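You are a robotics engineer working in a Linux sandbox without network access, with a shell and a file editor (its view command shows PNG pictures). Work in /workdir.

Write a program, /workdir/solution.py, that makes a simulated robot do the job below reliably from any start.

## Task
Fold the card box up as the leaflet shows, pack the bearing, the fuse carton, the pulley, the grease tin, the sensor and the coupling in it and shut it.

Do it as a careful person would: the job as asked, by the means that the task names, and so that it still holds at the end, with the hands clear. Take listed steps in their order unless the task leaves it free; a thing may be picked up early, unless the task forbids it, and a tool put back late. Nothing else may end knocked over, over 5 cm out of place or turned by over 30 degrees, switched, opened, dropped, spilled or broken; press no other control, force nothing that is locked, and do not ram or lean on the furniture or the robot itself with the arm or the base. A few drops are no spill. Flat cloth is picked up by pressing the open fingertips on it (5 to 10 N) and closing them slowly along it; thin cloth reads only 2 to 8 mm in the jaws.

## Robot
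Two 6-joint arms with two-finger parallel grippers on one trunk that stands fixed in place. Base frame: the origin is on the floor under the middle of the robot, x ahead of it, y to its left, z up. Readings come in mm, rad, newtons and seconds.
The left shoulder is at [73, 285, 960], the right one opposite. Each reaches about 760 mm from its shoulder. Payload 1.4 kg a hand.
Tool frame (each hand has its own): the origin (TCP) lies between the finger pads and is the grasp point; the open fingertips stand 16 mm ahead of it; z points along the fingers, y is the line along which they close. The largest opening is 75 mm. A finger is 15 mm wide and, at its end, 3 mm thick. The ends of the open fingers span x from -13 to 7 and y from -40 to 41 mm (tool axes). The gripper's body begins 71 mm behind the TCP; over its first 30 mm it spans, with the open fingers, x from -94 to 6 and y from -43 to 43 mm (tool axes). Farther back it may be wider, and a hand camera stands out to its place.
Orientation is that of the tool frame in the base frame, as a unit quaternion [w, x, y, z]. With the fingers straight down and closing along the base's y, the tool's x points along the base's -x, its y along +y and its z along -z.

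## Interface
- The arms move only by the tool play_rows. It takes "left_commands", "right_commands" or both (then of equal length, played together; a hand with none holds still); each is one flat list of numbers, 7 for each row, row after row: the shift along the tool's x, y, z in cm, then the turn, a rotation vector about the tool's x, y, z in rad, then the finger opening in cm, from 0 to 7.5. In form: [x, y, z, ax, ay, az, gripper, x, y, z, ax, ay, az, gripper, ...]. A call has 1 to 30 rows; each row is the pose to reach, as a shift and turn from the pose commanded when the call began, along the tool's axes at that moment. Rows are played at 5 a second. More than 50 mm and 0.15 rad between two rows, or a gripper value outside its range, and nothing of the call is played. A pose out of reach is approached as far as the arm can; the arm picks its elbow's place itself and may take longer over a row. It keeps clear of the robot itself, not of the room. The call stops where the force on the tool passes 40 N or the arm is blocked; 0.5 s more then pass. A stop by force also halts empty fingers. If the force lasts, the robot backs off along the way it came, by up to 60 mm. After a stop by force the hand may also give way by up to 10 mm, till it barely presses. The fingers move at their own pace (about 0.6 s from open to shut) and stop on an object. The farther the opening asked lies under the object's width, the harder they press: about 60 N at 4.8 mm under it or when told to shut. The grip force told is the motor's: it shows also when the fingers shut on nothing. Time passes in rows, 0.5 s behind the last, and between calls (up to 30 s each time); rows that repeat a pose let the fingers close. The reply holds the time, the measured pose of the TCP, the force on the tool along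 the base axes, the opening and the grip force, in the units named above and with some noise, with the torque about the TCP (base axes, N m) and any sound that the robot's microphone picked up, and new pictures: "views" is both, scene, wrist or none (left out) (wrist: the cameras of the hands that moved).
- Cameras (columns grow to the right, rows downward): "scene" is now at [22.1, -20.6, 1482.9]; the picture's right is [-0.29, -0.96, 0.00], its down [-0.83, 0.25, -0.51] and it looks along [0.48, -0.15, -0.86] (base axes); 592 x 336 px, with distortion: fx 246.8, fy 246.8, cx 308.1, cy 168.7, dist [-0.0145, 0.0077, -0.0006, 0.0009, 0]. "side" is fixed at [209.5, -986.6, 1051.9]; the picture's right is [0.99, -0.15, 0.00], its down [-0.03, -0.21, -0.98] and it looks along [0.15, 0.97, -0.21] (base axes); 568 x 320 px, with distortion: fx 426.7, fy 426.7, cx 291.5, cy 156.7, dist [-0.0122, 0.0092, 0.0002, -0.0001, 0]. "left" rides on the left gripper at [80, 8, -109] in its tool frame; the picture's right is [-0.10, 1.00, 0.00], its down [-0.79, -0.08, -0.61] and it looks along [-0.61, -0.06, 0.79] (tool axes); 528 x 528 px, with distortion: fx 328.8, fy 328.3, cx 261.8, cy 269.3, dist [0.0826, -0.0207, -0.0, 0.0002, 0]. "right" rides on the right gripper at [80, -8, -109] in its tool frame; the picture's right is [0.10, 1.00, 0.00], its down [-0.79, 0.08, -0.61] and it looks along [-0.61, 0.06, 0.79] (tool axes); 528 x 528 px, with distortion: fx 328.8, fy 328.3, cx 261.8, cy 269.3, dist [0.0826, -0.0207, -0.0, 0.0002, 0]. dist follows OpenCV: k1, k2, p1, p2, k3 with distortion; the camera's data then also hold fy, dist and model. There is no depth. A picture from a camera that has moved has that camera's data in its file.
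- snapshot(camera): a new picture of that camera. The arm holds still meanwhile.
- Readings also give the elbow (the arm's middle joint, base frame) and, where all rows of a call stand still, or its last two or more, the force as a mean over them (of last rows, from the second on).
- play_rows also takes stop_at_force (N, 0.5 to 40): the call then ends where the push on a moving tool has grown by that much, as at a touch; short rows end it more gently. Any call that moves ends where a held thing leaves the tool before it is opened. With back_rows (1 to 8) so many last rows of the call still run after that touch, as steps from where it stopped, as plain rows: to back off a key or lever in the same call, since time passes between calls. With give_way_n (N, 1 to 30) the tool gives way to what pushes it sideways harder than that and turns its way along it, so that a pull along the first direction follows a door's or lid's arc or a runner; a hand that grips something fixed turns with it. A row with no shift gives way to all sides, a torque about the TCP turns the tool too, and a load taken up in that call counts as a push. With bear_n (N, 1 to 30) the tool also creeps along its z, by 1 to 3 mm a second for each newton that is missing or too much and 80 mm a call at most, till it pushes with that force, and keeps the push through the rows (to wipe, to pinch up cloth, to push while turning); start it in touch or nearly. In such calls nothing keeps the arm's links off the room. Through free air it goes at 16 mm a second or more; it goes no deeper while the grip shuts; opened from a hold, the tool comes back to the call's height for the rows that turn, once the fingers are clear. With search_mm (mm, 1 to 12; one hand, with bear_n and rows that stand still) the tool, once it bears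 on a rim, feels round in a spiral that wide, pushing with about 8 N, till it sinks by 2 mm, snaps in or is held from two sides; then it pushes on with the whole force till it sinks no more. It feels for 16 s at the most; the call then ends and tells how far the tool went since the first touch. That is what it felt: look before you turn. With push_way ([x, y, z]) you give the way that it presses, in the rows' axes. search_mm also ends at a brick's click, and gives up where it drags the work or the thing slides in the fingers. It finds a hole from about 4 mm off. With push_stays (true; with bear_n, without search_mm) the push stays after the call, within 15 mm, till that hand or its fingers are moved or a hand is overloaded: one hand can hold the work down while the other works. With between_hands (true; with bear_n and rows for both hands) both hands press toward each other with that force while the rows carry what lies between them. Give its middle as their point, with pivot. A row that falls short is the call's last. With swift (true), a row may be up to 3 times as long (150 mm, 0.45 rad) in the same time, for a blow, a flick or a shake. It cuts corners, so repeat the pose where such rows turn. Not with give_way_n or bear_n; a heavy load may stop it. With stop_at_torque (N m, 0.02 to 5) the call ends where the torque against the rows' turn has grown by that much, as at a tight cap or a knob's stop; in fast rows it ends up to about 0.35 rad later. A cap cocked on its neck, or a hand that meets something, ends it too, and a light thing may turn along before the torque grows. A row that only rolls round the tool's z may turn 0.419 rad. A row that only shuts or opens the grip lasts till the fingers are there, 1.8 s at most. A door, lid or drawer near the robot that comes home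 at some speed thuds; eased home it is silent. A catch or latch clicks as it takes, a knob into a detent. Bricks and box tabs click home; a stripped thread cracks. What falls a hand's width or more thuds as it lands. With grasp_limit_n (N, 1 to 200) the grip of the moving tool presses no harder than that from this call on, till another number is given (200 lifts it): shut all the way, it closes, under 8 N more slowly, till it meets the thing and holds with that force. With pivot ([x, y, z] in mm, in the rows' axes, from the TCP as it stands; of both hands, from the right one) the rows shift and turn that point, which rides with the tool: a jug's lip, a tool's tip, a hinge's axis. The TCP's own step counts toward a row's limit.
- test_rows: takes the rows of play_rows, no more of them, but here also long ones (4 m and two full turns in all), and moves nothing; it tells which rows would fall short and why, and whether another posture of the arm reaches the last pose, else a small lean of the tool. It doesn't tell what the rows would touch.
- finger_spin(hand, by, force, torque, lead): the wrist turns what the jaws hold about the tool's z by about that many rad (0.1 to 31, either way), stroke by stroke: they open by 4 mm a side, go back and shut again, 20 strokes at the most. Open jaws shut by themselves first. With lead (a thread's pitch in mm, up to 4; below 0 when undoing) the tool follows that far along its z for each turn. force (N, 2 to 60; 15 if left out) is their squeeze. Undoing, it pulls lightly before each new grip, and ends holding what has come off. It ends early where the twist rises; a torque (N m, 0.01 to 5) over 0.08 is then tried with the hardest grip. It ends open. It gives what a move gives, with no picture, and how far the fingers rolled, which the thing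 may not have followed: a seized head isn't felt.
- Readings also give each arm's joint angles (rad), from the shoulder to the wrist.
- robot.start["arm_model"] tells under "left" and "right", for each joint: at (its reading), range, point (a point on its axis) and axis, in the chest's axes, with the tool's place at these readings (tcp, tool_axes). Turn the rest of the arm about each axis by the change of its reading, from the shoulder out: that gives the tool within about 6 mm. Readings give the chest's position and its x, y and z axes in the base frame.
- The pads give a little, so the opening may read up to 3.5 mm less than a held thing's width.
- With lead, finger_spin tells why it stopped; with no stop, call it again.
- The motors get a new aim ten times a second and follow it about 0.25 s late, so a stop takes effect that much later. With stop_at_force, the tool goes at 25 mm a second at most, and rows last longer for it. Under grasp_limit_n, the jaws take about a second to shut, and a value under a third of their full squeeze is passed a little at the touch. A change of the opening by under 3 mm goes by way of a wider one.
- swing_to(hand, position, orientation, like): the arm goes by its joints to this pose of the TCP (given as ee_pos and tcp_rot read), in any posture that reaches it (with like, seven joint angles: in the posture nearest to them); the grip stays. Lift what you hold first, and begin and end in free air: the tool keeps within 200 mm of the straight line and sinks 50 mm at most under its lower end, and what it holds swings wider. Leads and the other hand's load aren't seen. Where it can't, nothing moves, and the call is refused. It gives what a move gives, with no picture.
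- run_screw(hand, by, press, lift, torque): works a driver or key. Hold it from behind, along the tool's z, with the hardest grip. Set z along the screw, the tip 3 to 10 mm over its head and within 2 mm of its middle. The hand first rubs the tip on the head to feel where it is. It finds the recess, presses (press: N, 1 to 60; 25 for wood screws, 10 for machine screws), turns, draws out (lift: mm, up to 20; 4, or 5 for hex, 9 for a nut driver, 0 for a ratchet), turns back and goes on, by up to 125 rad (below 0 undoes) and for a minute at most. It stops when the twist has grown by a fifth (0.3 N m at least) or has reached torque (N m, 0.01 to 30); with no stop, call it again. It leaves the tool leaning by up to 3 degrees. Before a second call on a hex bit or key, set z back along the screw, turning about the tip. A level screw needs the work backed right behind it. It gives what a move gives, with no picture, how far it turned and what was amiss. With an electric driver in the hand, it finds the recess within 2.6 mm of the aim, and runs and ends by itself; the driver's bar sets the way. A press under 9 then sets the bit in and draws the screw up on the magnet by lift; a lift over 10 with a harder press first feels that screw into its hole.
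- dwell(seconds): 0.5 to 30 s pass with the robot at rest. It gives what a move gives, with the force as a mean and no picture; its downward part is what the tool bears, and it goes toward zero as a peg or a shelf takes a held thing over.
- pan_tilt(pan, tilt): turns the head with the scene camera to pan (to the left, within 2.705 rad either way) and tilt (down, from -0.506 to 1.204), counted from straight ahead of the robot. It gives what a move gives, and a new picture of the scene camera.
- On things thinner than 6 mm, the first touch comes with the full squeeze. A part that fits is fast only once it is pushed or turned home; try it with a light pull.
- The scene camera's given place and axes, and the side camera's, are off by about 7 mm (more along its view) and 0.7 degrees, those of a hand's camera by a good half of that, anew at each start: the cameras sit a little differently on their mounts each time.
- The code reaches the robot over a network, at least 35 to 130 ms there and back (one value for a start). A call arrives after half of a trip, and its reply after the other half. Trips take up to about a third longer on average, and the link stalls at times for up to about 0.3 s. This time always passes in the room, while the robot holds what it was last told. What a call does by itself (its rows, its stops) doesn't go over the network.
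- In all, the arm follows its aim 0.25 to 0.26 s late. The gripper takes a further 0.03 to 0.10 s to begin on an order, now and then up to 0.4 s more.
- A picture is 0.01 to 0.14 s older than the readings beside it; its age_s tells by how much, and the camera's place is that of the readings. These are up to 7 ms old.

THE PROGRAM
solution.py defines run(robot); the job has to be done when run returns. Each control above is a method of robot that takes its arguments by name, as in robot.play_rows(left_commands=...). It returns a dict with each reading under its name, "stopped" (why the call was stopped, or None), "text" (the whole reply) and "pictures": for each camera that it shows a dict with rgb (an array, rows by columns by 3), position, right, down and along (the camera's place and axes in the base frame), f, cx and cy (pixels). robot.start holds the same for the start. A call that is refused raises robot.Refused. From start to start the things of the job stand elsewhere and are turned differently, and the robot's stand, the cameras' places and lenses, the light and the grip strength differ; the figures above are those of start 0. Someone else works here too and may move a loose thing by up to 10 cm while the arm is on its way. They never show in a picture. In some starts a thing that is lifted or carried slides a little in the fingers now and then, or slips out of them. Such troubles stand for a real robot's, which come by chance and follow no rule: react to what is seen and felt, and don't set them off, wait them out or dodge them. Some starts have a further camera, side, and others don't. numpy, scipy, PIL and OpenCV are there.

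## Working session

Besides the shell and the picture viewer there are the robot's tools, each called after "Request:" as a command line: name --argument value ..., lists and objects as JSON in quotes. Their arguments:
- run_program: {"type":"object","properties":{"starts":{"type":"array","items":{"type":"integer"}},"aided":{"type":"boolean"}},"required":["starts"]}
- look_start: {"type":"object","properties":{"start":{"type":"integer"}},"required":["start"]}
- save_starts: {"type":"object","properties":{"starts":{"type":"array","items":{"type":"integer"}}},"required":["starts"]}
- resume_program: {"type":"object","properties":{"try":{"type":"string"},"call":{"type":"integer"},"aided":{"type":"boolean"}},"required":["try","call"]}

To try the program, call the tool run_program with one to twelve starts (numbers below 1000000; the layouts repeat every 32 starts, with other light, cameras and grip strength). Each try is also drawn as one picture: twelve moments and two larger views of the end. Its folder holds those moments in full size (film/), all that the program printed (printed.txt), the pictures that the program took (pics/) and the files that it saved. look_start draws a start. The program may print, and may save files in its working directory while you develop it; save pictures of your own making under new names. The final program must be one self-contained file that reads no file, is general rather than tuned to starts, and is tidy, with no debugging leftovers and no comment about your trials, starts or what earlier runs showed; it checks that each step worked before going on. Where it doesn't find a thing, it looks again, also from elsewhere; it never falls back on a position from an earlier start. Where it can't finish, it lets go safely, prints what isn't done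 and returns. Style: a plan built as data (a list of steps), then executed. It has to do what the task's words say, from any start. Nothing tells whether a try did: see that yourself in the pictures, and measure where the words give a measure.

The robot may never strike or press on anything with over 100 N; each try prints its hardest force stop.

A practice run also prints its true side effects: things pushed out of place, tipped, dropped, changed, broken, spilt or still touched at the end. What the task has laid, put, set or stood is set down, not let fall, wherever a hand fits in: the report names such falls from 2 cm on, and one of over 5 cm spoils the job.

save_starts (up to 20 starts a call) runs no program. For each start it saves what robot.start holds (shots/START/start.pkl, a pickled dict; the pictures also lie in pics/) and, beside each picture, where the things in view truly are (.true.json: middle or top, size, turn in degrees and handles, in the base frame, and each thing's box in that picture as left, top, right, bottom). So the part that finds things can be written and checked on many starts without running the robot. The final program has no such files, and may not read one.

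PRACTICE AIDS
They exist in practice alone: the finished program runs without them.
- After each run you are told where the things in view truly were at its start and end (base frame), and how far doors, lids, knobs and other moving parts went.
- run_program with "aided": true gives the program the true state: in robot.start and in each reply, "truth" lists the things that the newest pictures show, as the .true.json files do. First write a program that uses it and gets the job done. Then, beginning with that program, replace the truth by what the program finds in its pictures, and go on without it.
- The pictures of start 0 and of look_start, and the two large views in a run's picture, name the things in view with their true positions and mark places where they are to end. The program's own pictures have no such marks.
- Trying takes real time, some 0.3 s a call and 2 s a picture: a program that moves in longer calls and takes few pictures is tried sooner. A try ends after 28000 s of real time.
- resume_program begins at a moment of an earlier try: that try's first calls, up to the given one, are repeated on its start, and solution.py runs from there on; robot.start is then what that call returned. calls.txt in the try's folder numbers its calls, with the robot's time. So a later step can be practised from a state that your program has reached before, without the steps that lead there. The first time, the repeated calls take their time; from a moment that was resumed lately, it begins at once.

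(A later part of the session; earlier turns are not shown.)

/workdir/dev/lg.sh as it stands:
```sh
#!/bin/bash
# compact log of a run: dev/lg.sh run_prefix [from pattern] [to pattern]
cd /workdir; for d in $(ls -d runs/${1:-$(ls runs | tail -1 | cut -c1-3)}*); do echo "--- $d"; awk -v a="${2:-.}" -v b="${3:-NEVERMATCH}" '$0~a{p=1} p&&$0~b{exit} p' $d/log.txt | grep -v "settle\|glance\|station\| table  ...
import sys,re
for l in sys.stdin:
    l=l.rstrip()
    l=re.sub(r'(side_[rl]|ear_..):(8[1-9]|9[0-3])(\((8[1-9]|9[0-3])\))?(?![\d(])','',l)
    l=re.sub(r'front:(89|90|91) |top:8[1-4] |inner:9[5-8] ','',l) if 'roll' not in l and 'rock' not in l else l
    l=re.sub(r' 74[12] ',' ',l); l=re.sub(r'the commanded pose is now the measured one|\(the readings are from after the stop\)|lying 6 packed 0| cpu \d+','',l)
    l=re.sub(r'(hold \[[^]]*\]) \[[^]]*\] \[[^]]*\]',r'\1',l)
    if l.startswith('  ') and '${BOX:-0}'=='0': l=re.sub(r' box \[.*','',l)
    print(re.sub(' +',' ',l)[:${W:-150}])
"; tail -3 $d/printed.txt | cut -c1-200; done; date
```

```bash
cd /workdir; cat src/d_see.py; sed -n 1,30p src/e_things.py
```

```text
# ---------------------------------------------------------------------------------------------
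# Seeing. One state holds what is known of the arms' true geometry, of the cameras' mounts, and of
# the box's place and folds. It is fitted to the card's edges in each picture.
# ---------------------------------------------------------------------------------------------
OFFSET = {'left': slice(0, 6), 'right': slice(17, 23)}      # of the joints' readings
STAND = {'left': slice(6, 11), 'right': slice(23, 28)}      # shift and tilt of an arm's foot
MOUNT = {'left': slice(11, 17), 'right': slice(28, 34), 'scene': slice(34, 40)}
RIG, PLACE, ANGLE, SHAKE = slice(0, 40), slice(40, 43), slice(43, 57), slice(57, 63)
ARM_MEAN = [-.004, .009, .003, .044, -.007, 0, 8, 3, -3.5, -.003, -.023] + [0] * 6
ARM_SPREAD = [.012, .012, .012, .045, .025, .07, 10, 7, 4, .008, .008] + [5] * 3 + [.007] * 3
PLAY = vec(.0035, .001, .0005, .001, .0015, .001)   # backlash of each joint (rad)
SAG = vec(0, 1.7e-5, 0, 8.6e-5, 12e-5, 0)           # unread bending for each mm of lever of the hand's weight (rad)
HAND_MASS = vec(-15, 0, -110)
FINGER_CORNERS = np.array([[6.5, -39.3, 16.0], [6.5, 39.3, 16.0]])     # of the open hand, as its camera sees them


def _edge_points():
    """Points along the panels' outlines: panel, whether on a crease, place and direction."""
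    rows = []

    def add(panel, crease, *corners):
        for a, b in zip(corners, corners[1:]):
            a, b = vec(*a, CARD / 2), vec(*b, CARD / 2)
            n = max(1, int(np.linalg.norm(b - a) / 6))
            rows.extend((NAMES.index(panel), crease, *(a + (b - a) * (i + .5) / n), *unit(b - a)) for i in range(n))

    for name, (_, _, _, outline) in PANELS.items():
        for a, b in zip(outline, outline[1:] + outline[:1]):
            creases = [fold for fold, (parent, point, axis, _) in PANELS.items() if parent and name in (fold, parent)
                       and all(abs(np.cross(vec(*p, 0) - vec(*point, 0), axis)[2]) < .1 for p in (a, b))]
            if name == 'inner' and not creases and a[1] == b[1]:
                add(name, False, (-30, a[1]), (30, a[1]))
            elif name in creases or not creases:
                add(name, bool(creases), a, b)
    add('inner', False, *TABS)
    add('inner', False, *mirrored(TABS))
    rows = np.array(rows)
    return rows[:, 0].astype(int), rows[:, 1] > 0, rows[:, 2:5], rows[:, 5:]


def _faces(outline):
    """The planes that bound a panel, as normal and distance; padded to nine."""
    corners = vec(*np.transpose(outline), 0)
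    normals = unit(np.cross(np.roll(corners, -1, 0) - corners, EZ))
    return np.vstack([np.c_[normals, dot(normals, corners)], [0, 0, -1, 0], *[[0, 0, 1, CARD]] * (8 - len(outline))])


EDGE_PANEL, EDGE_CREASE, EDGE_POINT, EDGE_ALONG = _edge_points()
FACES = np.array([_faces(outline) for *_, outline in PANELS.values()])
MOVED_BY = np.array([[name in carried_by(fold) for fold in FOLDS] for name in NAMES])
PARENTS = [NAMES.index(PANELS[fold][0]) for fold in FOLDS]
HINGE_POINT, HINGE_AXIS = np.array([[(*PANELS[fold][1], CARD / 2), PANELS[fold][2]] for fold in FOLDS]).swapaxes(0, 1)
Edges = namedtuple('Edges', 'panel p along across half on_card')


def panel_arrays(angles):
    return [np.array(part) for part in zip(*panel_poses(angles).values())]


def cast(eye, points, R, t):
    """How far from the eye the rays toward some points meet the card (box frame); inf where they miss it."""
    normals = FACES[..., :3] @ inv(R)
    room = FACES[..., 3] + dot(normals, (t - eye)[:, None])
    slope = (unit(points - eye) @ normals.reshape(-1, 3).T).reshape(len(points), *room.shape) + 1e-9
    depth = room / slope
    enter, leave = np.where(slope < 0, depth, 0).max(-1), np.where(slope > 0, depth, np.inf).min(-1)
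    return np.where(enter < leave, enter, np.inf).min(-1)


def contours(eye, angles, panels=NAMES):
    """The edges of the card that show from a place (box frame): middle of each, half its width, and what lies behind it."""
    R, t = panel_arrays(angles)
    some = np.isin(EDGE_PANEL, [NAMES.index(name) for name in panels])
    panel, crease = EDGE_PANEL[some], EDGE_CREASE[some]
    p, along, up = apply(R[panel], EDGE_POINT[some]) + t[panel], apply(R[panel], EDGE_ALONG[some]), R[panel, :, 2]
    ray, out, distance = unit(p - eye), np.cross(along, up), np.linalg.norm(p - eye, axis=1)
    across = unit(np.cross(ray, along) + 1e-9)
    across *= col(np.where(dot(across, out) < 0, -1, 1))
    half = CARD / 2 * np.where(crease, 1, abs(dot(up, across)))
    first, second = (cast(eye, p + across * col(half + beyond), R, t) - distance for beyond in (.4, 3.5))
    flutes = (dot(out, ray) < 0) & ~crease
    shown = (first > -3) & (second > 6) & (abs(dot(ray, along)) < .95)
    return Edges(*(part[shown] for part in (panel, p + across * col(half * ~flutes), along, across, half * flutes, second < np.inf)))


def fold_slopes(edges, gain, angles):
    """How the edges shift in a picture with each fold."""
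    R, t = (part[PARENTS] for part in panel_arrays(angles))
    return MOVED_BY[edges.panel] * dot(gain[:, None], np.cross(apply(R, HINGE_AXIS), edges.p[:, None] - apply(R, HINGE_POINT) - t))


class Picture:
    """One picture, with its colours taken relative to the grey table, and with the arms masked."""

    def __init__(self, camera, data, arms):
        self.camera, arm = camera, arms.get(camera)
        self.joints, self.slack = (arm.q.copy(), arm.slack) if arm else (None, None)
        self.R = Rotation.from_matrix(np.array([data['right'], data['down'], data['along']]).T).as_matrix()
        self.t = np.array(data['position'], float)
        self.K = np.array([[data['f'], 0, data['cx']], [0, data.get('fy', data['f']), data['cy']], [0, 0, 1]])
        self.dist = np.array(data.get('dist', np.zeros(5)), float)
        rgb = cv2.GaussianBlur(data['rgb'].astype(np.float32), (0, 0), .6) + 2
        white = rgb[490:520, 200:330].mean((0, 1)) / .27 if arm else np.median(rgb[::4, ::4], (0, 1))
        self.rgb = rgb / white
        grey, warm = self.rgb.mean(2), self.rgb[..., 0] - self.rgb[..., 2]
        self.card = np.clip((cv2.blur(warm, (2, 2)) / grey - .12) / .16, 0, 1)
        robot, dark = self.covered(arms.values()), np.uint8((grey < .42) & (self.card < .2))
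        rim = cv2.morphologyEx(dark, cv2.MORPH_OPEN, np.ones((3, 3))) & cv2.dilate(robot, np.ones((25, 25) if arm else (9, 9)))
        self.hidden = robot | cv2.dilate(rim, np.ones((3, 3)))
        self.layers = np.dstack([grey, 2 * warm, self.card, 1 - self.hidden]).astype(np.float32)

    def covered(self, arms):
        """The pixels that the arms and their slab take up."""
        rows, columns = self.card.shape
        rays = unit(self.rays(np.stack(grid(np.arange(1.5, columns, 4), np.arange(1.5, rows, 4)), 1))) @ self.R.T
        balls = np.vstack([body(arm.kin, arm.q, arm.width) if arm.hand == self.camera else arm.body(arm.q, arm.width) for arm in arms])
        distance = np.linalg.norm(balls[:, :3] - self.t, axis=1)
        balls, distance = balls[distance > balls[:, 3] + 30], distance[distance > balls[:, 3] + 30]
        hit = (np.float32(rays) @ np.float32(balls[:, :3] - self.t).T > np.sqrt(distance ** 2 - balls[:, 3] ** 2)).any(1)
        depths = np.sort((np.array(PLATE)[:, None] - self.t) / (rays + 1e-9), 0)
        hit |= np.maximum(depths[0].max(1), 0) < depths[1].min(1)
        return cv2.resize(np.uint8(hit.reshape(columns // 4, -1).T), (columns, rows), interpolation=cv2.INTER_NEAREST)

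    def pixels(self, points):
        """Where points given in the camera's axes show."""
        x, y = np.moveaxis(points[..., :2] / np.maximum(points[..., 2:], 1e-3), -1, 0)
        r2 = np.minimum(x * x + y * y, 3.0)
        k1, k2, p1, p2, k3 = self.dist
        d = 1 + r2 * (k1 + r2 * (k2 + r2 * k3))
        return vec(x * d + 2 * p1 * x * y + p2 * (r2 + 2 * x * x), y * d + p1 * (r2 + 2 * y * y) + 2 * p2 * x * y) * np.diag(self.K)[:2] + self.K[:2, 2]

    def rays(self, uv):
        xy = cv2.undistortPoints(np.array(uv, float).reshape(1, -1, 2), self.K, self.dist).reshape(-1, 2)
        return np.c_[xy, np.ones(len(xy))]

    def profile(self, uv, normal, step, half, on_card, shifts):
        """How much each edge, shifted along its normal, looks like an edge of card; and whether it is in view there."""
        def band(*offsets):
            lines = [uv[:, None] + normal[:, None] * col(shifts + col(offset)) + k * step[:, None] for offset in offsets for k in (-1, 0, 1)]
            return np.mean([sample(self.layers, line) for line in lines], 0)

        def differ(a, b):
            return np.hypot(a[..., 0] - b[..., 0], a[..., 1] - b[..., 1]) / (a[..., 0] + b[..., 0] + .1)

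        inner, middle, outer = band(-half - 2), band(-.6 * half, .6 * half), band(half + 2)
        shown = np.minimum(inner[..., 3], outer[..., 3]) > .9
        likely = np.maximum(inner[..., 2], middle[..., 2]) * np.where(on_card[:, None], outer[..., 2], 1.1 - outer[..., 2])
        return np.sqrt(differ(inner, middle) * differ(outer, middle)) * likely * shown, shown


def sample(image, uv):
    """The image's values at a table of pixels; 0 outside it."""
    return cv2.remap(image, np.float32(np.clip(uv, -9, 9999)), None, cv2.INTER_LINEAR)


def evidence(response):
    """Edge responses brought to between 0 and 1."""
    return response ** 2 / (response ** 2 + .045 ** 2)


class World:
    def __init__(self, kin):
        self.kin, self.random, self.locked = kin, np.random.default_rng(0), []
        self.x = np.r_[ARM_MEAN * 2, np.zeros(29)]
        self.P = np.diag(np.square(ARM_SPREAD * 2 + [7.] * 3 + [.012] * 3 + [20, 20, .1] + [1e-3] * 20))

    def box(self, x=None):
        a, b, yaw = (self.x if x is None else x)[PLACE]
        return about(EZ, yaw), vec(a, b, TABLE)

    def angles(self, x=None):
        return dict(zip(FOLDS, np.degrees((self.x if x is None else x)[ANGLE])))

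    @property
    def pose(self):
        """The box's place and turn (degrees)."""
        return vec(*self.x[PLACE][:2], np.degrees(wrap(self.x[PLACE][2])))

    @pose.setter
    def pose(self, pose):
        self.x[PLACE] = *pose[:2], np.radians(pose[2])

    def assume(self, **angles):
        for fold, angle in angles.items():
            self.x[ANGLE][FOLDS.index(fold)] = np.radians(angle)

    def forget(self, part, spread):
        self.P[part, :] = self.P[:, part] = 0
        self.P[part, part] = np.diag(np.square(spread))

    def doubt(self, shift, spread, **spreads):
        """Allow for the box having moved by so many mm, and its folds by so many degrees."""
        self.forget(PLACE, [shift, shift, shift / 170])
        self.forget(ANGLE, np.radians([.02 if fold in self.locked else spreads.get(fold, spread) for fold in FOLDS]))

    def spread(self, fold):
        return np.degrees(np.sqrt(np.diag(self.P)[ANGLE][FOLDS.index(fold)]))

    def stand(self, hand, x=None):
        """The shift and turn from an arm as it is read to the arm as it stands."""
        stand, foot = (self.x if x is None else x)[STAND[hand]], self.kin[hand].foot
        R = turn(vec(*stand[3:], 0))
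        return foot + stand[:3] - R @ foot, R

    def bias(self, hand, q, x=None):
        """True joint angles less the ones read."""
        return (self.x if x is None else x)[OFFSET[hand]] - SAG * self.kin[hand].levers(q, HAND_MASS)[..., 2]

    def tool(self, hand, q, slack, x=None):
        (t, Q), (p, R) = self.stand(hand, x), self.kin[hand].forward(q + self.bias(hand, q, x) - PLAY * slack)
        return p @ Q.T + t, Q @ R

    def camera(self, pic, x=None):
        x = self.x if x is None else x
        mount, shake = x[MOUNT[pic.camera]], x[SHAKE]
        R, t = pic.R @ turn(mount[3:]), pic.t + pic.R @ mount[:3]
        if pic.camera in HANDS:
            (p0, R0), (p1, R1) = self.kin[pic.camera].forward(pic.joints), self.tool(pic.camera, pic.joints, pic.slack, x)
            R, t = R1 @ R0.T @ R, p1 + R1 @ R0.T @ (t - p0)
        return turn(shake[3:]) @ R, t + shake[:3]

    def view(self, pic, x=None):
        """The camera's axes and place in the box frame."""
        (Rc, tc), (Rb, tb) = self.camera(pic, x), self.box(x)
        return Rb.T @ Rc, (tc - tb) @ Rb

    def twists(self, pic, x):
        """How the camera shifts and turns in the box frame with each part of the state."""
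        R, t = self.view(pic, x)
        out = np.zeros((6, len(x)))
        for part in (PLACE, SHAKE, *(parts[pic.camera] for parts in (MOUNT, OFFSET, STAND) if pic.camera in parts)):
            for i in np.arange(len(x))[part][np.diag(self.P)[part] > 1e-11]:
                R2, t2 = self.view(pic, x + 1e-5 * (np.arange(len(x)) == i))
                out[:, i] = np.r_[t2 - t, (R2 @ R.T)[[2, 0, 1], [1, 2, 0]]] / 1e-5
        return out

    @staticmethod
    def measure(pic, R, eye, edges, shifts):
        """The edges that lie in the picture, the pixels they shift by for each mm, and their profiles."""
        uv = pic.pixels((edges.p - eye) @ R)
        inside = ((uv > 0) & (uv < pic.card.shape[::-1])).all(1) & ((edges.p - eye) @ R[:, 2] > 30)
        edges, uv = Edges(*(part[inside] for part in edges)), uv[inside]
        if not len(uv):
            return edges, np.zeros((0, 3)), np.zeros((0, len(shifts))), np.zeros((0, len(shifts)), bool)
        slopes = np.stack([pic.pixels((edges.p + .1 * axis - eye) @ R) - uv for axis in np.eye(3)], -1) * 10
        step = apply(slopes, edges.along)
        normal = unit(step[:, ::-1] * [1, -1])
        normal *= col(np.sign(dot(normal, apply(slopes, edges.across))))
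        gain = apply(inv(slopes), normal)
        return edges, gain, *pic.profile(uv, normal, 2.3 * step, edges.half * dot(gain, edges.across), edges.on_card, shifts)

    def solve(self, x, J, misses, sigma):
        """The state that best explains some measurements and what was known before, and its covariance."""
        known, d = np.linalg.inv(self.P), np.zeros(len(x))
        for soft in (6, 3, 2, 1.3, 1.3, 1.3):
            weight = 1 / sigma ** 2 / (1 + ((misses - J @ d) / sigma / soft) ** 2)
            H = known + J.T @ (J * col(weight))
            d = np.linalg.solve(H, J.T @ (weight * misses) + known @ (self.x - x))
        return x + d, np.linalg.inv(H)

    def consensus(self, J, root, scores, shifts):
        """The shifts of all edges, drawn together from the state's doubt, that the picture bears out best."""
        modes, sizes, _ = np.linalg.svd(J @ root, full_matrices=False)
        modes = (modes * sizes)[:, :max(1, (sizes > .7 * np.sqrt(len(J))).sum())]
        mean, spread, rows = np.zeros(modes.shape[1]), np.eye(modes.shape[1]), np.arange(len(J))
        for _ in range(9):
            blur = np.clip(.25 * np.linalg.norm(modes @ spread) / np.sqrt(len(J)), .7, 5) / (shifts[1] - shifts[0])
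            table = gaussian_filter1d(maximum_filter1d(scores, 1 + 2 * int(blur), 1), blur, 1)
            draws = mean + self.random.normal(size=(500, len(mean))) @ spread.T
            at = np.clip(np.rint((draws @ modes.T - shifts[0]) / (shifts[1] - shifts[0])).astype(int), 0, len(shifts) - 1)
            best = draws[np.argsort(1.2 * dot(draws, draws) - table[rows, at].sum(1))[:25]]
            mean, spread = best[:8].mean(0), np.linalg.cholesky(.8 * np.cov(best.T).reshape(len(mean), -1) + .2 * spread @ spread.T)
        return modes @ mean

    def fit(self, pic):
        """Fit the state to the edges in a picture. Tells how many of them it showed, and what share was found."""
        self.x[SHAKE] = 0
        self.forget(SHAKE, [.6] * 3 + [.0025] * 3 if pic.camera in HANDS else [1.5] * 3 + [3e-4] * 3)
        x, P, root = self.x.copy(), self.P, np.linalg.cholesky(self.P)
        for share in (1, .25, 0, 0):
            (R, eye), angles = self.view(pic, x), self.angles(x)
            edges, gain, *_ = self.measure(pic, R, eye, contours(eye, angles), np.zeros(1))
            if len(gain) < 12:
                return 0, 0.
            J = -np.c_[gain, np.cross(edges.p - eye, gain)] @ self.twists(pic, x)
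            J[:, ANGLE] = fold_slopes(edges, gain, angles)
            reach = np.clip(3 * share * np.percentile(np.linalg.norm(J @ root, axis=1), 80), 0, 90)
            shifts = np.linspace(-1, 1, 2 * int(min(2 * reach + 7, 70)) + 1) * (reach + 3.5)
            *_, response, shown = self.measure(pic, R, eye, edges, shifts)
            guess = self.consensus(J, share * root, np.where(shown, evidence(response), .3), shifts) if reach > 2 else np.zeros(len(J))
            near = response * (abs(shifts - col(guess)) < 3 + reach / 15)
            peak, rows = np.clip(near.argmax(1), 1, len(shifts) - 2), np.arange(len(J))
            before, top, after = (response[rows, peak + k] for k in (-1, 0, 1))
            found = (top > .03) & (top >= np.maximum(before, after)) & (np.minimum(before, after) > 0)
            misses = shifts[peak] + (shifts[1] - shifts[0]) * (before - after) / (2 * (before + after) - 4 * top - 1e-9)
            sigma = (.6 + .7 * np.linalg.norm(gain, axis=1) + reach / 20) * np.where(edges.on_card, 1.4, 1)
            x, P = self.solve(x, J[found], misses[found], sigma[found])
        self.x, self.P = x, (P + P.T) / 2
        clear = shown[:, len(shifts) // 2] & ~edges.on_card
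        return clear.sum(), (clear & found & (abs(misses) < 1.3 * sigma)).sum() / max(clear.sum(), 1)

    def support(self, pictures, angles, panels):
        """How far some pictures bear out the edges of some panels: for each edge point its panel, weight and evidence."""
        rows = []
        for pic in pictures:
            R, eye = self.view(pic)
            edges, gain, response, shown = self.measure(pic, R, eye, contours(eye, angles, panels), vec(-1, 0, 1) * (1.8 if pic.camera in HANDS else .5))
            rows.append([edges.panel, shown[:, 1] * np.clip(2 * np.linalg.norm(gain, axis=1), 0, 1), evidence(response.max(1))])
        return np.hstack(rows)

    def misfits(self, pictures):
        """The folds whose panels should show in the pictures, but do not."""
        panel, weight, found = self.support(pictures, self.angles(), NAMES)
        return [fold for i, fold in enumerate(FOLDS, 1) if fold not in self.locked and ((found - .45) * weight)[panel == i].sum() < -1.5]

    def scan(self, pictures, fold):
        """Look for a fold's angle all over its range."""
        angles, scores = self.angles(), []
        choices = np.arange(-30 if fold[:3] in ('ear', 'win', 'tuc') else 0, 125, 2.5)
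        for angle in choices:
            _, weight, found = self.support(pictures, {**angles, fold: angle}, carried_by(fold))
            scores.append((found - .45) @ weight)
        scores = gaussian_filter1d(np.array(scores), .7) - np.abs(choices - angles[fold]) / 15
        self.assume(**{fold: choices[scores.argmax()]})

    def ground(self, pic, xs, ys, height):
        """The pixels at which a level grid of points shows."""
        R, t = self.camera(pic)
        return pic.pixels((vec(xs[:, None], ys, TABLE + height) - t) @ R)

    def locate(self, pic, yaws):
        """Find the box anywhere on the table by its silhouette. Tells what share of it matches."""
        xs, ys, eye = np.arange(-150, 1050, 5.), np.arange(-650, 950, 5.), self.camera(pic)[1] - TABLE * EZ
        seen = sample(np.float32((2 * pic.card - 1) * (1 - pic.hidden)), self.ground(pic, xs, ys, 0))
        corners = [vec(*np.transpose(PANELS[name][3]), CARD / 2) @ R.T + t for name, (R, t) in panel_poses(self.angles()).items()]
        middle, best = vec(*self.pose[:2], 0), (-np.inf,)
        for yaw in yaws:
            shape = np.zeros((160, 160), np.uint8)
            for points in corners:
                rays = points @ rz(yaw).T + middle - eye
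                cv2.fillPoly(shape, [np.int32(((eye - middle - rays * eye[2] / rays[:, 2:])[:, 1::-1] / 5 + 80) * 16)], 1, shift=4)
            _, score, _, at = cv2.minMaxLoc(cv2.matchTemplate(seen, 2 * np.float32(shape) - cv2.dilate(shape, np.ones((9, 9))), cv2.TM_CCORR))
            best = max(best, (score / cv2.dilate(shape, np.ones((9, 9))).sum(), xs[at[1] + 80], ys[at[0] + 80], yaw))
        self.pose = best[1:]
        return best[0]

    def fit_fingers(self, pictures):
        """Fit a hand camera's mount to where the open fingertips show in some of its pictures."""
        pic, (p, R) = pictures[0], self.kin[pictures[0].camera].forward(pictures[0].joints)
        brightest = np.max([picture.rgb.max(2) for picture in pictures], 0)

        def expected(x):
            mount = x[MOUNT[pic.camera]]
            return pic.pixels((FINGER_CORNERS @ R.T + p - pic.t - pic.R @ mount[:3]) @ pic.R @ turn(mount[3:])).ravel()

        found = []
        for u, v in np.rint(expected(self.x)).astype(int).reshape(2, 2):
            patch = brightest[v - 45:v + 70, u - 60:u + 60]
            labels = cv2.connectedComponents(np.uint8(patch < (np.percentile(patch[-10:], 15) + np.median(patch[:30])) / 2))[1]
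            rows, columns = np.nonzero(labels == np.bincount(labels[-1], labels[-1] > 0).argmax())
            found += [u - 60 + columns[rows <= rows.min() + 2].mean(), v - 45 + rows.min() - .5]
        x = self.x
        for _ in range(2):
            J = np.transpose([(expected(x + 1e-5 * axis) - expected(x)) / 1e-5 for axis in np.eye(len(x))])
            x, P = self.solve(x, J, found - expected(x), np.full(4, 1.2))
        self.x, self.P = x, (P + P.T) / 2
        return np.abs(found - expected(x)).max()


# ---------------------------------------------------------------------------------------------
# The parts, their tray and the leaflet. A part is found by matching a drawing of it: layers of
# length, width, lower and upper height and colour, which are round where length and width agree.
# ---------------------------------------------------------------------------------------------
STEEL, RED, YELLOW, BLACK = (.8, .8, .8), (.95, .4, .27), (1.05, .85, .14), (.22, .22, .23)
GREEN, ORANGE, BLUE = (.27, .75, .36), (1.2, .62, .25), (.16, .36, .72)
Part = namedtuple('Part', 'length width height slot layers')
PARTS = {
    'bearing': Part(42, 42, 16, (-52, 37), [(42, 42, 0, 16, STEEL), (33, 33, 16, 16, RED), (24.5, 24.5, 16, 16, STEEL)]),
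    'fuse carton': Part(52, 34, 18, (-48, -22), [(52, 34, 0, 18, YELLOW)]),
    'pulley': Part(38, 38, 20, (0, 42), [(38, 38, 0, 13, BLACK), (22, 22, 13, 20, BLACK)]),
    'grease tin': Part(44, 44, 19, (52, 36), [(43, 43, 0, 13, STEEL), (44, 44, 13, 19, GREEN), (20, 20, 19, 19, (.65, .95, .7))]),
    'sensor': Part(52, 28, 18, (48, -24), [(46, 28, 0, 18, ORANGE)]),
    'coupling': Part(30, 30, 22, (0, -20), [(30, 30, 0, 9, BLUE), (29, 29, 9, 13, (.45, .15, .2)), (30, 30, 13, 22, BLUE)]),
}
TRAY_SIZE, TRAY_FLOOR, TRAY_RIM = vec(210, 270), 4., 12.
Sighting = namedtuple('Sighting', 'score foot yaw')


def rim(length, width):
    """The outline of a disc or a rectangle about the origin, anticlockwise."""
    if length == width:
        return length / 2 * vec(cos(np.arange(0, 360, 15)), sin(np.arange(0, 360, 15)), 0)
    return np.array([[1, 1, 0], [-1, 1, 0], [-1, -1, 0], [1, -1, 0]]) * vec(length, width, 0) / 2


def paint(canvas, points, pitch, colour):
    """Fill the hull of some points, given about the middle of a canvas."""
```

```bash
cd /workdir; W=190 dev/lg.sh 073_start3 "== lift the front" | cut -c1-190 | head -120
```

```text
--- runs/073_start3
== lift the front wall
> 429 left p [94 0 86] z [-8 0 -100] x [0 -100 0]
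 432 pinched at [93 -1 30] err [-1 -1 -1] felt [0 0 2] w 2.2 ear_br:80 ear_bl:80
 433 slid at [87 15 31] err [-1 -3 -2] felt [0 0 2] w 2.2 ear_br:80 ear_bl:80
## lift the front wall: the box had to be slid to a better place
SURVEY 442 t 1127 [438 197 -106] [ 7.2 2.6 -0.1] side_l:78(77) ear_br:78(80) ear_bl:79(80) 
== lift the front wall
> 442 left p [-20 -164 33] z [0 12 -99] x [100 0 0] hold [0 0 6] -15
 lag left [6 -5 -2] 8 0.02 [5 18 -15 -11 -16 12] [0 0 0] 18
 lag right [-50 -54 -80] 109 0.34 [14 98 23 219 53 -12] [-3 -3 -1] 18
 !! 453 ['stopped in row 18 (right hand): the arm was blocked (hand on something outside); ']
## lift the front wall: stopped in row 18 (right hand): the arm was blocked (hand on something outside); 
SURVEY 464 t 1189 [438 193 -107] [7.7 2.9 0.2] side_l:79(78) ear_br:78(80) ear_bl:77(80) 
== lift the front wall
> 464 left p [-20 -164 34] z [17 12 -98] x [98 -2 17] hold [0 -22 4] -16
 475 pry 0.82 at [-24 -140 39] err [-4 7 6] felt [2 5 -3] w 48.5 hold [13 -10 -7] inner:11 top:12 front:15 ear_br:80 side_l:78
 479 pry 0.74 at [-24 -131 51] err [-4 11 8] felt [3 4 -6] w 48.1 hold [13 -9 -7] inner:5 top:5 front:16 ear_br:80 side_l:78
SURVEY 491 t 1268 [437 192 -107] [ 5.9 2.5 -0.5] side_l:81(80) ear_br:83(80) ear_bl:78(80) front:3(4) lid:-4 
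== lift the front wall
> 491 left p [-20 -164 34] z [17 12 -98] x [98 -2 17] hold [0 -22 4] -16
 502 pry 0.81 at [-21 -139 39] err [-1 8 6] felt [1 5 -2] w 48.5 hold [6 -6 -6] inner:6 top:8 front:22 side_l:80 ear_br:80
 506 pry 0.76 at [-21 -132 49] err [-1 10 6] felt [1 4 -2] w 48.4 hold [7 -6 -6] inner:10 top:11 front:25 side_l:80 ear_br:80
SURVEY 518 t 1347 [438 185 -109] [7.4 2.2 0.3] side_l:80(80) ear_br:79(80) ear_bl:78(80) front:8(9) back:3 lid:-4 
== raise the front wall
> 518 right p [15 -162 48] z [-62 11 -78] x [79 9 -61] hold [-54 -44 3] -20
 !! 524 ["right hand out of reach, approached as far as the arm can: row 19 (row 19: the arm would meet the robot's body; short by 12.0 mm and 0.0 rad)"]
## raise the front wall: a pose was out of reach
SURVEY 534 t 1405 [440 185 -109] [8.5 1.7 0.3] side_l:80(80) ear_br:78(80) ear_bl:80(80) front:8(9) 
== lift the front wall
> 534 left p [-20 -164 34] z [17 12 -98] x [98 -2 17] hold [0 -22 4] -16
 544 pry 0.88 at [-21 -142 35] err [-1 5 2] felt [1 5 -1] w 48.5 hold [3 -4 -6] inner:5 top:6 front:21 side_l:80 ear_br:80
 548 pry 0.83 at [-20 -135 45] err [0 7 3] felt [1 4 -1] w 48.5 hold [5 -4 -6] inner:8 top:9 front:27 side_l:80 ear_br:80
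SURVEY 560 t 1484 [440 179 -109] [7.3 2.8 0.5] side_r:80(82) side_l:80(80) ear_br:72(69) ear_bl:79(80) front:8(9) lid:-3 
== raise the front wall
> 560 left p [0 -162 46] z [50 12 -86] x [-87 7 -50] hold [54 22 5] -18
 573 around at [1 -80 55] err [1 6 0] felt [1 4 -6] w 13.9 hold [5 -1 -7] top:2 front:80 ear_br:69 
 574 grasp at [1 -81 55] err [1 3 7] felt [1 4 -6] w 2.2 hold [5 -1 -7] front:84 ear_br:69 
 575 curl at [1 -75 55] err [1 4 -1] felt [0 1 -1] w 2.2 hold [5 -1 -7] inner:2 top:8 ear_br:69 
 576 curl at [0 -81 55] err [0 11 3] felt [0 -3 -3] w 2.3 hold [5 0 -7] inner:5 top:17 front:85 ear_br:69 
 577 curl at [0 -109 42] err [0 0 0] felt [0 -4 -4] w 2.3 hold [5 1 -7] inner:6 top:62 front:47 ear_br:69 
 578 curl at [0 -119 24] err [0 0 0] felt [0 -3 -7] w 2.3 hold [5 0 -7] inner:6 top:94 front:23 ear_br:69 
 579 curl at [0 -122 14] err [0 1 4] felt [1 -2 -10] w 2.2 hold [5 0 -6] inner:6 top:109 front:11 ear_br:69 
 581 curl at [1 -110 39] err [1 3 3] felt [0 -1 -1] w 2.2 hold [5 -2 -7] inner:2 top:71 front:42 ear_br:69 
 582 curl at [-3 -89 102] err [-3 2 3] felt [1 -1 -4] w 25.9 hold [5 -2 -7] ear_br:69 top:64 front:35 
SURVEY 592 t 1569 [443 178 -110] [ 9.5 1.8 -0.7] side_r:80(82) side_l:79(80) ear_fl:74(83) ear_br:69(69) ear_bl:81(80) front:35(35) top:30(64) inner:44(2) 
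== fold the back right ear in
> 592 left p [96 0 86] z [-17 0 -99] x [0 -100 0]
 597 pinched at [96 -4 30] err [0 -4 -1] felt [0 0 1] w 2.2 side_r:80 ear_br:69 front:35 top:64 
 598 slid at [139 -72 30] err [-3 -3 -2] felt [0 0 1] w 2.2 side_r:80 ear_br:69 front:34 top:64 
## fold the back right ear in: the box had to be slid to a better place
SURVEY 607 t 1620 [341 166 -95] [ 9.8 2.5 -0.2] side_r:79(80) side_l:79(80) ear_br:71(69) ear_bl:80(80) front:34(34) top:28(64) inner:41(2) 
== fold the back right ear in
> 607 right p [73 85 86] z [-37 7 -93] x [87 -32 -37] hold [-36 -22 5] -12
 lag left [-34 26 -19] 47 0.18 [-11 37 25 83 91 9] [-1 1 1] 26
 lag right [-61 -19 4] 64 1.34 [91 -195 339 13 -207 -1249] [0 0 1] 26
 !! 615 ['stopped in row 13 (right hand): the held thing left the tool; ']
 617 twisted at [80 35 36] err [7 -8 4] felt [2 -1 4] w 12.4 hold [3 -6 -2] ear_br:140 side_r:74 side_l:80 front:34 top:64 ear_bl:80
SURVEY 628 t 1678 [338 168 -95] [10.4 3.2 -0.2] side_r:80(79) side_l:79(80) ear_fl:79(82) ear_bl:81(79) front:37(33) top:32(64) inner:44(1) 
== roll the front wall over the ears
> 628 left p [97 0 86] z [-18 0 -98] x [0 -100 0]
 633 pinched at [94 -4 32] err [-3 -4 1] felt [0 0 1] w 2.2 side_r:79 front:33 top:64 
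 634 slid at [69 104 34] err [-1 -2 2] felt [0 0 1] w 2.2 side_r:80 front:33 top:64 
## roll the front wall over the ears: the box had to be slid to a better place
SURVEY 643 t 1728 [460 182 -103] [10. 1.1 -0.2] side_r:78(80) side_l:79(80) ear_fl:79(82) ear_bl:81(79) front:32(33) top:34(64) inner:39(1) 
== roll the front wall over the ears
> 643 right p [98 0 86] z [-21 0 -98] x [0 -100 0]
 647 pinched at [96 -2 28] err [-2 -2 -3] felt [0 0 0] w 2.2 side_r:78 front:33 top:64 
 648 slid at [164 37 28] err [-3 -3 -4] felt [1 0 1] w 2.2 side_r:77 front:33 top:64 
## roll the front wall over the ears: the box had to be slid to a better place
SURVEY 657 t 1790 [446 113 -81] [10.7 1.4 -0.3] side_r:77(77) side_l:78(80) ear_fl:80(82) ear_bl:80(79) front:33(33) top:49(64) inner:18(1) 
== roll the front wall over the ears
> 657 left p [-12 -149 98] z [62 32 -72] x [-79 25 -56] hold [54 22 5] -18
 666 roll at [-14 -151 45] err [-2 -2 -3] felt [0 0 0] w 54.0 hold [-1 -5 -5] side_r:77 top:64 front:33 
 667 roll at [-13 -142 54] err [-1 -2 -1] felt [2 2 -4] w 54.0 hold [-1 -5 -6] side_r:77 top:64 front:34 
 668 roll at [-13 -104 59] err [-1 -2 -5] felt [-3 -2 5] w 53.9 hold [-1 -6 -6] top:78 inner:2 side_r:77 front:60 
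 669 roll at [-13 -82 55] err [-1 -1 -2] felt [-1 1 0] w 53.9 hold [-2 -6 -6] top:78 inner:2 side_r:78 front:77 ear_fl:95 ear_fr:99
 670 roll at [-13 -71 49] err [-1 -1 -2] felt [0 2 -4] w 54.0 hold [-1 -6 -6] top:78 inner:3 front:88 ear_fl:109 ear_fr:114
 671 roll at [-13 -63 44] err [-1 -3 -2] felt [1 3 -8] w 44.0 hold [-2 -6 -6] top:81 inner:6 front:91 ear_fl:113 ear_fr:118 
 672 roll at [-12 -61 45] err [0 -2 7] felt [5 7 -17] w 41.8 hold [0 -5 -6] top:78 inner:12 front:92 ear_fl:113 ear_fr:119 
 673 roll at [-12 -60 42] err [0 1 12] felt [7 8 -19] w 38.3 hold [1 -5 -6] top:78 inner:14 front:91 ear_fl:113 ear_fr:119 
 674 roll at [-11 -58 42] err [1 6 18] felt [8 7 -19] w 35.8 hold [1 -4 -6] top:62 inner:38 front:91 ear_fl:112 ear_fr:118 
## roll the front wall over the ears: the flap does not go down
SURVEY 685 t 1867 [456 127 -87] [ 9.6 2.9 -0.4] ear_bl:81(79) front:51(51) top:51(65) inner:38(18) 
== roll the front wall over the ears
> 685 left p [-12 -117 105] z [62 32 -72] x [-79 25 -56] hold [36 22 5] -18
 694 roll at [-12 -117 54] err [0 0 -1] felt [-1 -1 2] w 54.0 hold [7 -5 -6] top:73 inner:19 front:51 
 695 roll at [-14 -111 53] err [-2 -3 -3] felt [1 1 -1] w 54.0 hold [7 -5 -6] top:75 inner:19 front:54 
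 696 roll at [-14 -93 52] err [-2 0 -2] felt [1 2 -2] w 54.0 hold [7 -3 -6] top:74 inner:19 front:69 
 697 roll at [-13 -74 45] err [-1 3 -1] felt [-1 0 1] w 54.0 hold [8 -4 -6] top:74 inner:20 front:84 ear_fr:100
 698 roll at [-13 -62 42] err [-1 5 2] felt [1 2 -4] w 54.2 hold [8 -4 -6] inner:24 top:75 front:85 ear_fr:100
 699 roll at [-14 -66 40] err [-2 -6 -6] felt [-1 0 -2] w 44.8 hold [7 -4 -6] top:72 inner:28 front:88 ear_fr:104
 700 roll at [-16 -63 37] err [-4 -4 -1] felt [2 3 -9] w 42.4 hold [7 -4 -6] top:64 inner:45 front:91 ear_fr:105
 lag left [-10 12 -11] 19 0.08 [-9 14 1 50 33 11] [1 0 -1] 2
 lag right [-43 -53 -82] 107 0.3 [6 124 34 129 127 -29] [-1 -2 0] 2
 !! 701 ['stopped in row 2 (left hand): the held thing left the tool; ']
 702 roll at [-16 -66 23] err [-4 -5 -6] felt [1 2 -7] w 36.1 hold [5 -7 -7] inner:45 front:88 top:92 
 703 roll at [-17 -70 22] err [-5 -6 -2] felt [1 2 -4] w 26.8 hold [5 -6 -7] inner:53 front:88 top:96 
 704 roll at [-18 -71 21] err [-6 -5 3] felt [1 3 0] w 25.2 hold [6 -5 -6] inner:69 front:90 top:90 
 705 rock -8 at [-18 -73 22] err [-6 -7 3] felt [1 2 -4] w 14.9 hold [6 -4 -6] inner:104 front:91 top:70 
 !! 706 ['heard: click, click']
 706 rock -14 at [-19 -76 21] err [-7 -10 2] felt [0 2 -1] w 13.9 hold [7 -4 -6] inner:100 front:91 top:80 
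SURVEY 717 t 1944 [458 126 -88] [ 9.2 2.6 -0.2] ear_bl:81(79) 
== raise the back wall
> 717 left p [0 -73 86] z [0 0 -100] x [-100 0 0]
 722 pinched at [1 -75 32] err [1 -2 0] felt [0 0 1] w 8.8 
 723 slid at [30 -73 33] err [1 0 0] felt [0 0 2] w 8.8 
## raise the back wall: the box had to be slid to a better place
SURVEY 732 t 1982 [441 139 -51] [9.2 2.3 0.3] ear_bl:80(79) 
== raise the back wall
> 732 left p [-146 181 105] z [84 -14 -53] x [-22 -97 -9] hold [0 -73 31] -5
 pinched at [-102 184 64] err [-1 -6 -3] felt [0 0 -1] w 2.2 hold [-1 -13 2] wing_l:29 lid:2
 743 rising at [-107 140 106] err [-6 6 -2] felt [2 -4 2] w 2.2 hold [-1 -4 3] wing_l:29 lid:28
 745 risen at [-102 67 122] err [-1 -6 -1] felt [5 -1 -2] w 2.2 hold [4 -4 2] wing_l:26 
SURVEY 756 t 2043 [438 129 -50] [7.5 1.2 0.4] back:36(38) lid:11(9) wing_l:12(13) 
== bend the right wing
> 756 left p [0 -73 86] z [0 0 -100] x [-100 0 0]
 761 pinched at [-1 -76 33] err [-1 -3 2] felt [0 0 1] w 8.9 
 763 slid at [73 64 35] err [-3 4 3] felt [0 0 2] w 8.8 
## bend the right wing: the box had to be slid to a better place
```

```bash
cd /workdir; W=170 dev/lg.sh 073_start7 "== fold the front left" | head -70
```

```text
--- runs/073_start7
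== fold the front left ear in
> 211 left p [-110 -101 82] z [11 -13 -99] x [-76 63 -17] hold [36 22 5] -12
 219 twisted at [-81 -45 31] err [-7 -3 0] felt [0 1 -1] w 20.1 hold [0 -3 -2] side_l:128 ear_fl:-17 
SURVEY 230 t 562 [378 124 -87] [ 8.3 4.2 -0.1] side_l:93(94) ear_fl:-15(-15) ear_bl:-37(-38) inner:3(-0) lid:-3 
== fold the front left ear in
> 230 left p [-97 -108 81] z [11 -13 -98] x [-76 63 -17] hold [36 22 4] -12
 239 twisted at [-74 -43 32] err [0 0 0] felt [-1 1 -1] w 19.7 hold [0 0 -2] ear_fl:137 
SURVEY 250 t 619 [382 125 -88] [10.7 4.3 0.1] ear_fl:79(81) ear_bl:-39(-38) 
== fold the back left ear in
> 250 left p [-124 101 77] z [21 19 -96] x [-37 -89 -26] hold [36 -22 5] -12
## fold the back left ear in: the box is not where it was
SURVEY 263 t 647 [365 184 -97] [10.1 4.4 -0.5] ear_fl:80(81) ear_bl:-38(-38) top:-3(0) 
== fold the back left ear in
> 263 left p [-123 101 78] z [16 20 -97] x [-18 -96 -23] hold [36 -22 5] -12
 273 twisted at [-76 43 31] err [-3 0 0] felt [-1 -1 0] w 19.4 hold [0 -4 -3] ear_bl:138 
SURVEY 284 t 716 [365 186 -97] [ 9.6 6. -0. ] ear_fl:79(81) inner:4(0) 
== lift the front wall
> 284 left p [-96 0 86] z [16 0 -99] x [0 -100 0]
 287 pinched at [-95 -2 30] err [1 -2 -1] felt [0 0 1] w 2.0 
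 288 slid at [-46 95 32] err [1 -2 0] felt [0 0 1] w 2.0 side_l:80 
## lift the front wall: the box had to be slid to a better place
SURVEY 297 t 753 [452 123 -97] [ 8.5 4. -0.2] side_l:79(80) ear_bl:80(81) 
== lift the front wall
> 297 left p [-20 -164 34] z [17 12 -98] x [98 -2 17] hold [0 0 5] -19
 308 pry 0.07 at [-16 -102 48] err [4 45 12] felt [2 1 -3] w 47.9 hold [3 -3 -5] 
 312 pry 0.05 at [-17 -101 48] err [3 46 12] felt [2 1 -4] w 47.9 hold [4 -4 -6] ear_fl:80 
 316 pry 0.02 at [-17 -99 48] err [3 48 12] felt [2 1 -5] w 47.9 hold [4 -4 -5] ear_fl:80 
 320 pry 0.06 at [-18 -102 47] err [2 46 12] felt [2 1 -4] w 47.9 hold [5 -6 -6] ear_fl:80 
 324 pry 0.01 at [-17 -99 47] err [3 48 12] felt [2 1 -3] w 47.9 hold [3 -4 -4] ear_fl:80 
 328 pry -0.02 at [-16 -97 46] err [4 50 10] felt [1 0 -2] w 47.9 hold [4 -4 -4] ear_fl:80 
## lift the front wall: the edge of the front keeps slipping
SURVEY 340 t 850 [454 123 -97] [8.6 4.5 0.5] side_l:80(80) ear_fl:82(80) 
== lift the front wall
> 340 left p [-20 -164 34] z [17 12 -98] x [98 -2 17] hold [0 0 5] -19
 350 pry 0.10 at [-17 -103 45] err [3 44 10] felt [2 1 -2] w 47.9 hold [5 0 -6] ear_fl:80 
 354 pry -0.01 at [-16 -98 47] err [4 49 12] felt [2 1 -3] w 47.9 hold [6 0 -5] ear_fl:80 
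 358 pry 0.05 at [-17 -101 47] err [3 46 12] felt [2 1 -4] w 47.9 hold [7 -1 -6] ear_fl:80 
 362 pry 0.06 at [-17 -102 46] err [3 45 11] felt [1 1 -2] w 47.9 hold [7 0 -4] ear_fl:80 
 366 pry 0.07 at [-17 -102 44] err [3 46 9] felt [1 0 -2] w 47.9 hold [7 0 -5] ear_fl:80 
 370 pry 0.09 at [-18 -103 45] err [2 44 10] felt [2 1 -3] w 47.9 hold [7 0 -5] ear_fl:80 
## lift the front wall: the edge of the front keeps slipping
SURVEY 382 t 949 [456 121 -98] [ 7.9 4.7 -0.1] side_l:80(80) ear_fl:82(80) ear_bl:79(81) 
== lift the front wall
> 382 left p [-20 -164 34] z [17 12 -98] x [98 -2 17] hold [0 0 5] -19
 392 pry 0.12 at [-17 -104 44] err [3 43 9] felt [1 1 -2] w 47.9 hold [4 0 -4] ear_fl:80 
 396 pry 0.09 at [-17 -103 44] err [3 44 9] felt [1 1 -1] w 47.9 hold [5 -1 -5] ear_fl:80 
 400 pry 0.12 at [-16 -104 44] err [4 43 9] felt [1 1 -2] w 47.9 hold [6 0 -5] 
 404 pry 0.12 at [-17 -104 43] err [3 43 7] felt [1 1 -1] w 47.9 hold [7 -1 -6] 
 408 pry 0.12 at [-17 -105 44] err [3 43 9] felt [1 1 -2] w 47.9 hold [6 0 -5] 
 412 pry 0.07 at [-17 -102 44] err [3 46 10] felt [1 1 -2] w 47.9 hold [6 0 -5] 
## lift the front wall: the edge of the front keeps slipping
SURVEY 424 t 1047 [458 120 -98] [ 9.1 4.6 -0.4] side_l:79(80) 
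== lift the front wall
> 424 left p [-20 -164 34] z [17 12 -98] x [98 -2 17] hold [0 0 5] -19
 433 pry 0.09 at [-16 -103 45] err [4 44 10] felt [1 1 -2] w 47.9 hold [6 -1 -4] 
 437 pry 0.13 at [-17 -105 45] err [3 42 10] felt [1 1 -1] w 47.9 hold [7 0 -4] 
 441 pry 0.13 at [-17 -105 46] err [3 42 11] felt [1 1 -3] w 47.9 hold [7 -1 -5] 
 445 pry 0.09 at [-16 -103 46] err [4 44 11] felt [1 1 -2] w 47.9 hold [8 -2 -5] 
 449 pry 0.07 at [-15 -102 44] err [5 46 9] felt [0 1 -1] w 47.9 hold [8 -2 -6] 
 453 pry 0.03 at [-16 -100 44] err [4 47 9] felt [1 0 -1] w 47.9 hold [8 -1 -5] 
## lift the front wall: the edge of the front keeps slipping
SURVEY 465 t 1144 [459 119 -99] [8.7 4.8 0.2] side_l:79(80) lid:-3 
FAILED could not lift the front wall
FAILED could not lift the front wall 465 1144.3
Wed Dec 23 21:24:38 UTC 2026
```

```bash
cd /workdir; W=170 dev/lg.sh 073_start3 "SURVEY 756" | head -90
```

```text
--- runs/073_start3
SURVEY 756 t 2043 [438 129 -50] [7.5 1.2 0.4] back:36(38) lid:11(9) wing_l:12(13) 
== bend the right wing
> 756 left p [0 -73 86] z [0 0 -100] x [-100 0 0]
 761 pinched at [-1 -76 33] err [-1 -3 2] felt [0 0 1] w 8.9 
 763 slid at [73 64 35] err [-3 4 3] felt [0 0 2] w 8.8 
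## bend the right wing: the box had to be slid to a better place
SURVEY 772 t 2083 [468 148 63] [8. 4.2 0.2] back:35(37) lid:10(8) wing_l:12(13) 
== bend the right wing
> 772 left p [119 231 148] z [-32 -57 -75] x [-88 47 2] hold [0 0 5] -16
 781 pinched at [115 188 117] err [-2 2 1] felt [-1 -2 -3] w 2.0 hold [-6 -3 -5] wing_r:18 back:37
 782 wringing at [87 173 131] err [-1 2 1] felt [1 -1 -3] w 2.0 hold [-7 -2 -5] wing_r:88 back:36
 784 wrung at [59 188 116] err [0 2 1] felt [0 -1 1] w 2.0 hold [-7 -2 -5] wing_r:158 tuck:-12 lid:8
SURVEY 795 t 2144 [468 147 63] [ 7.6 2.8 -0.2] back:31(33) lid:10(8) wing_r:94(94) wing_l:12(13) 
== bend the left wing
> 795 left p [0 -73 86] z [0 0 -100] x [100 0 0]
 800 pinched at [-3 -71 29] err [-3 2 -2] felt [0 0 -1] w 8.8 
 801 slid at [78 -26 31] err [1 3 -1] felt [0 0 -1] w 8.8 
## bend the left wing: the box had to be slid to a better place
SURVEY 810 t 2182 [463 165 122] [8.6 2.8 0.4] back:31(33) lid:9(8) wing_r:96(94) wing_l:14(13) 
== bend the left wing
> 810 right p [-118 239 139] z [32 -64 -70] x [88 47 -2] hold [0 0 4] -16
 819 pinched at [-115 197 106] err [3 2 0] felt [-2 2 5] w 2.2 hold [-2 2 -2] wing_l:20 back:30 
 820 wringing at [-86 184 120] err [2 2 -2] felt [1 -3 -5] w 2.0 hold [-1 2 -2] wing_l:90 back:30 
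 822 wrung at [-57 199 102] err [2 4 -3] felt [0 -3 -1] w 2.0 hold [-1 2 -2] wing_l:160 tuck:-16 lid:13
SURVEY 833 t 2244 [462 166 122] [8.9 3.4 0. ] back:27(28) lid:9(8) wing_r:93(94) wing_l:96(95) tuck:-5(-5) 
== raise the back wall
> 833 left p [92 -25 86] z [0 -26 -97] x [0 97 -26]
 839 pinched at [95 -27 32] err [3 -2 0] felt [0 1 1] w 2.2 back:28
 841 slid at [-106 32 36] err [-7 -2 4] felt [0 0 -2] w 2.2 back:28
## raise the back wall: the box had to be slid to a better place
SURVEY 850 t 2288 [449 146 -51] [ 9. 2.1 -0.1] back:27(28) lid:9(8) wing_r:95(94) wing_l:95(95) tuck:-8(-5) 
== raise the back wall
> 850 left p [-146 181 105] z [84 -14 -53] x [-22 -97 -9] hold [0 -73 31] -5
 860 pinched at [-103 185 62] err [-2 -5 -5] felt [0 0 1] w 0.0 hold [-1 -14 -1] wing_l:95
 861 rising at [-95 117 112] err [6 -18 4] felt [0 1 1] w 0.0 hold [2 -6 -2] wing_l:95 
 863 risen at [-95 41 111] err [6 -32 -12] felt [-1 0 2] w 0.0 hold [2 0 -1] 
SURVEY 874 t 2348 [446 142 -50] [ 8.1 2.7 -0.4] back:28(29) lid:10(7) wing_r:94(94) wing_l:95(95) tuck:-8(-5) 
== raise the back wall
> 874 left p [-146 181 105] z [84 -14 -53] x [-22 -97 -9] hold [0 -73 31] -5
 884 pinched at [-102 187 61] err [-1 -3 -6] felt [0 0 0] w 0.0 hold [-4 -12 5] wing_l:95
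 885 rising at [-96 115 111] err [5 -19 2] felt [1 1 0] w 0.0 hold [0 -4 4] wing_l:95 
 887 risen at [-93 39 109] err [8 -34 -15] felt [-5 -2 4] w 0.0 hold [1 2 4] 
SURVEY 898 t 2408 [449 136 -49] [ 9.7 1.5 -0.2] back:30(31) lid:8(7) wing_r:94(94) wing_l:95(95) tuck:-8(-5) 
== bend the tuck
> 898 left p [0 -73 86] z [0 0 -100] x [-100 0 0]
 902 pinched at [-2 -77 32] err [-2 -4 0] felt [0 1 -1] w 8.8 
 903 slid at [68 -101 32] err [0 -1 -1] felt [0 0 -1] w 8.8 
## bend the tuck: the box had to be slid to a better place
SURVEY 912 t 2444 [404 91 11] [ 9.5 1.4 -0.4] ear_bl:80(83) back:31(31) lid:7(7) wing_r:95(94) wing_l:96(95) tuck:-3(-5) 
== bend the tuck
> 912 left p [0 302 163] z [0 -38 -92] x [-100 0 0] hold [-36 0 5] -14
 922 pinched at [4 238 134] err [4 -1 6] felt [0 -1 -6] w 2.2 hold [-7 -3 -4] tuck:27 lid:11
 924 bent at [4 233 97] err [4 -4 -2] felt [0 1 0] w 2.2 hold [-7 -4 -4] tuck:116 lid:8 ear_bl:80
SURVEY 935 t 2500 [404 90 11] [ 9.6 1.7 -0.1] ear_bl:78(81) back:25(26) lid:11(9) wing_r:95(94) wing_l:95(95) tuck:65(68) 
== raise the back wall
> 935 left p [0 -73 86] z [0 0 -100] x [-100 0 0]
 940 pinched at [-3 -73 32] err [-3 1 1] felt [0 0 1] w 8.8 
 941 slid at [-9 17 32] err [-1 3 0] felt [0 0 1] w 8.8 
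## raise the back wall: the box had to be slid to a better place
SURVEY 950 t 2539 [448 149 -49] [8.6 2.5 0.1] back:25(27) lid:10(8) wing_r:94(94) wing_l:95(95) tuck:67(68) 
== raise the back wall
> 950 left p [0 -73 86] z [0 0 -100] x [-100 0 0]
 955 pinched at [-2 -75 34] err [-2 -2 2] felt [0 0 1] w 8.9 
 956 slid at [36 -77 34] err [-4 0 2] felt [0 0 2] w 8.9 
## raise the back wall: the box had to be slid to a better place
SURVEY 965 t 2574 [447 136 -27] [8.2 2.5 0.1] ear_bl:80(82) back:25(27) lid:9(8) wing_r:94 wing_l:90(95) tuck:68(68) 
FAILED could not raise the back wall
FAILED could not raise the back wall 965 2574.3
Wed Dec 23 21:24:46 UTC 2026
```

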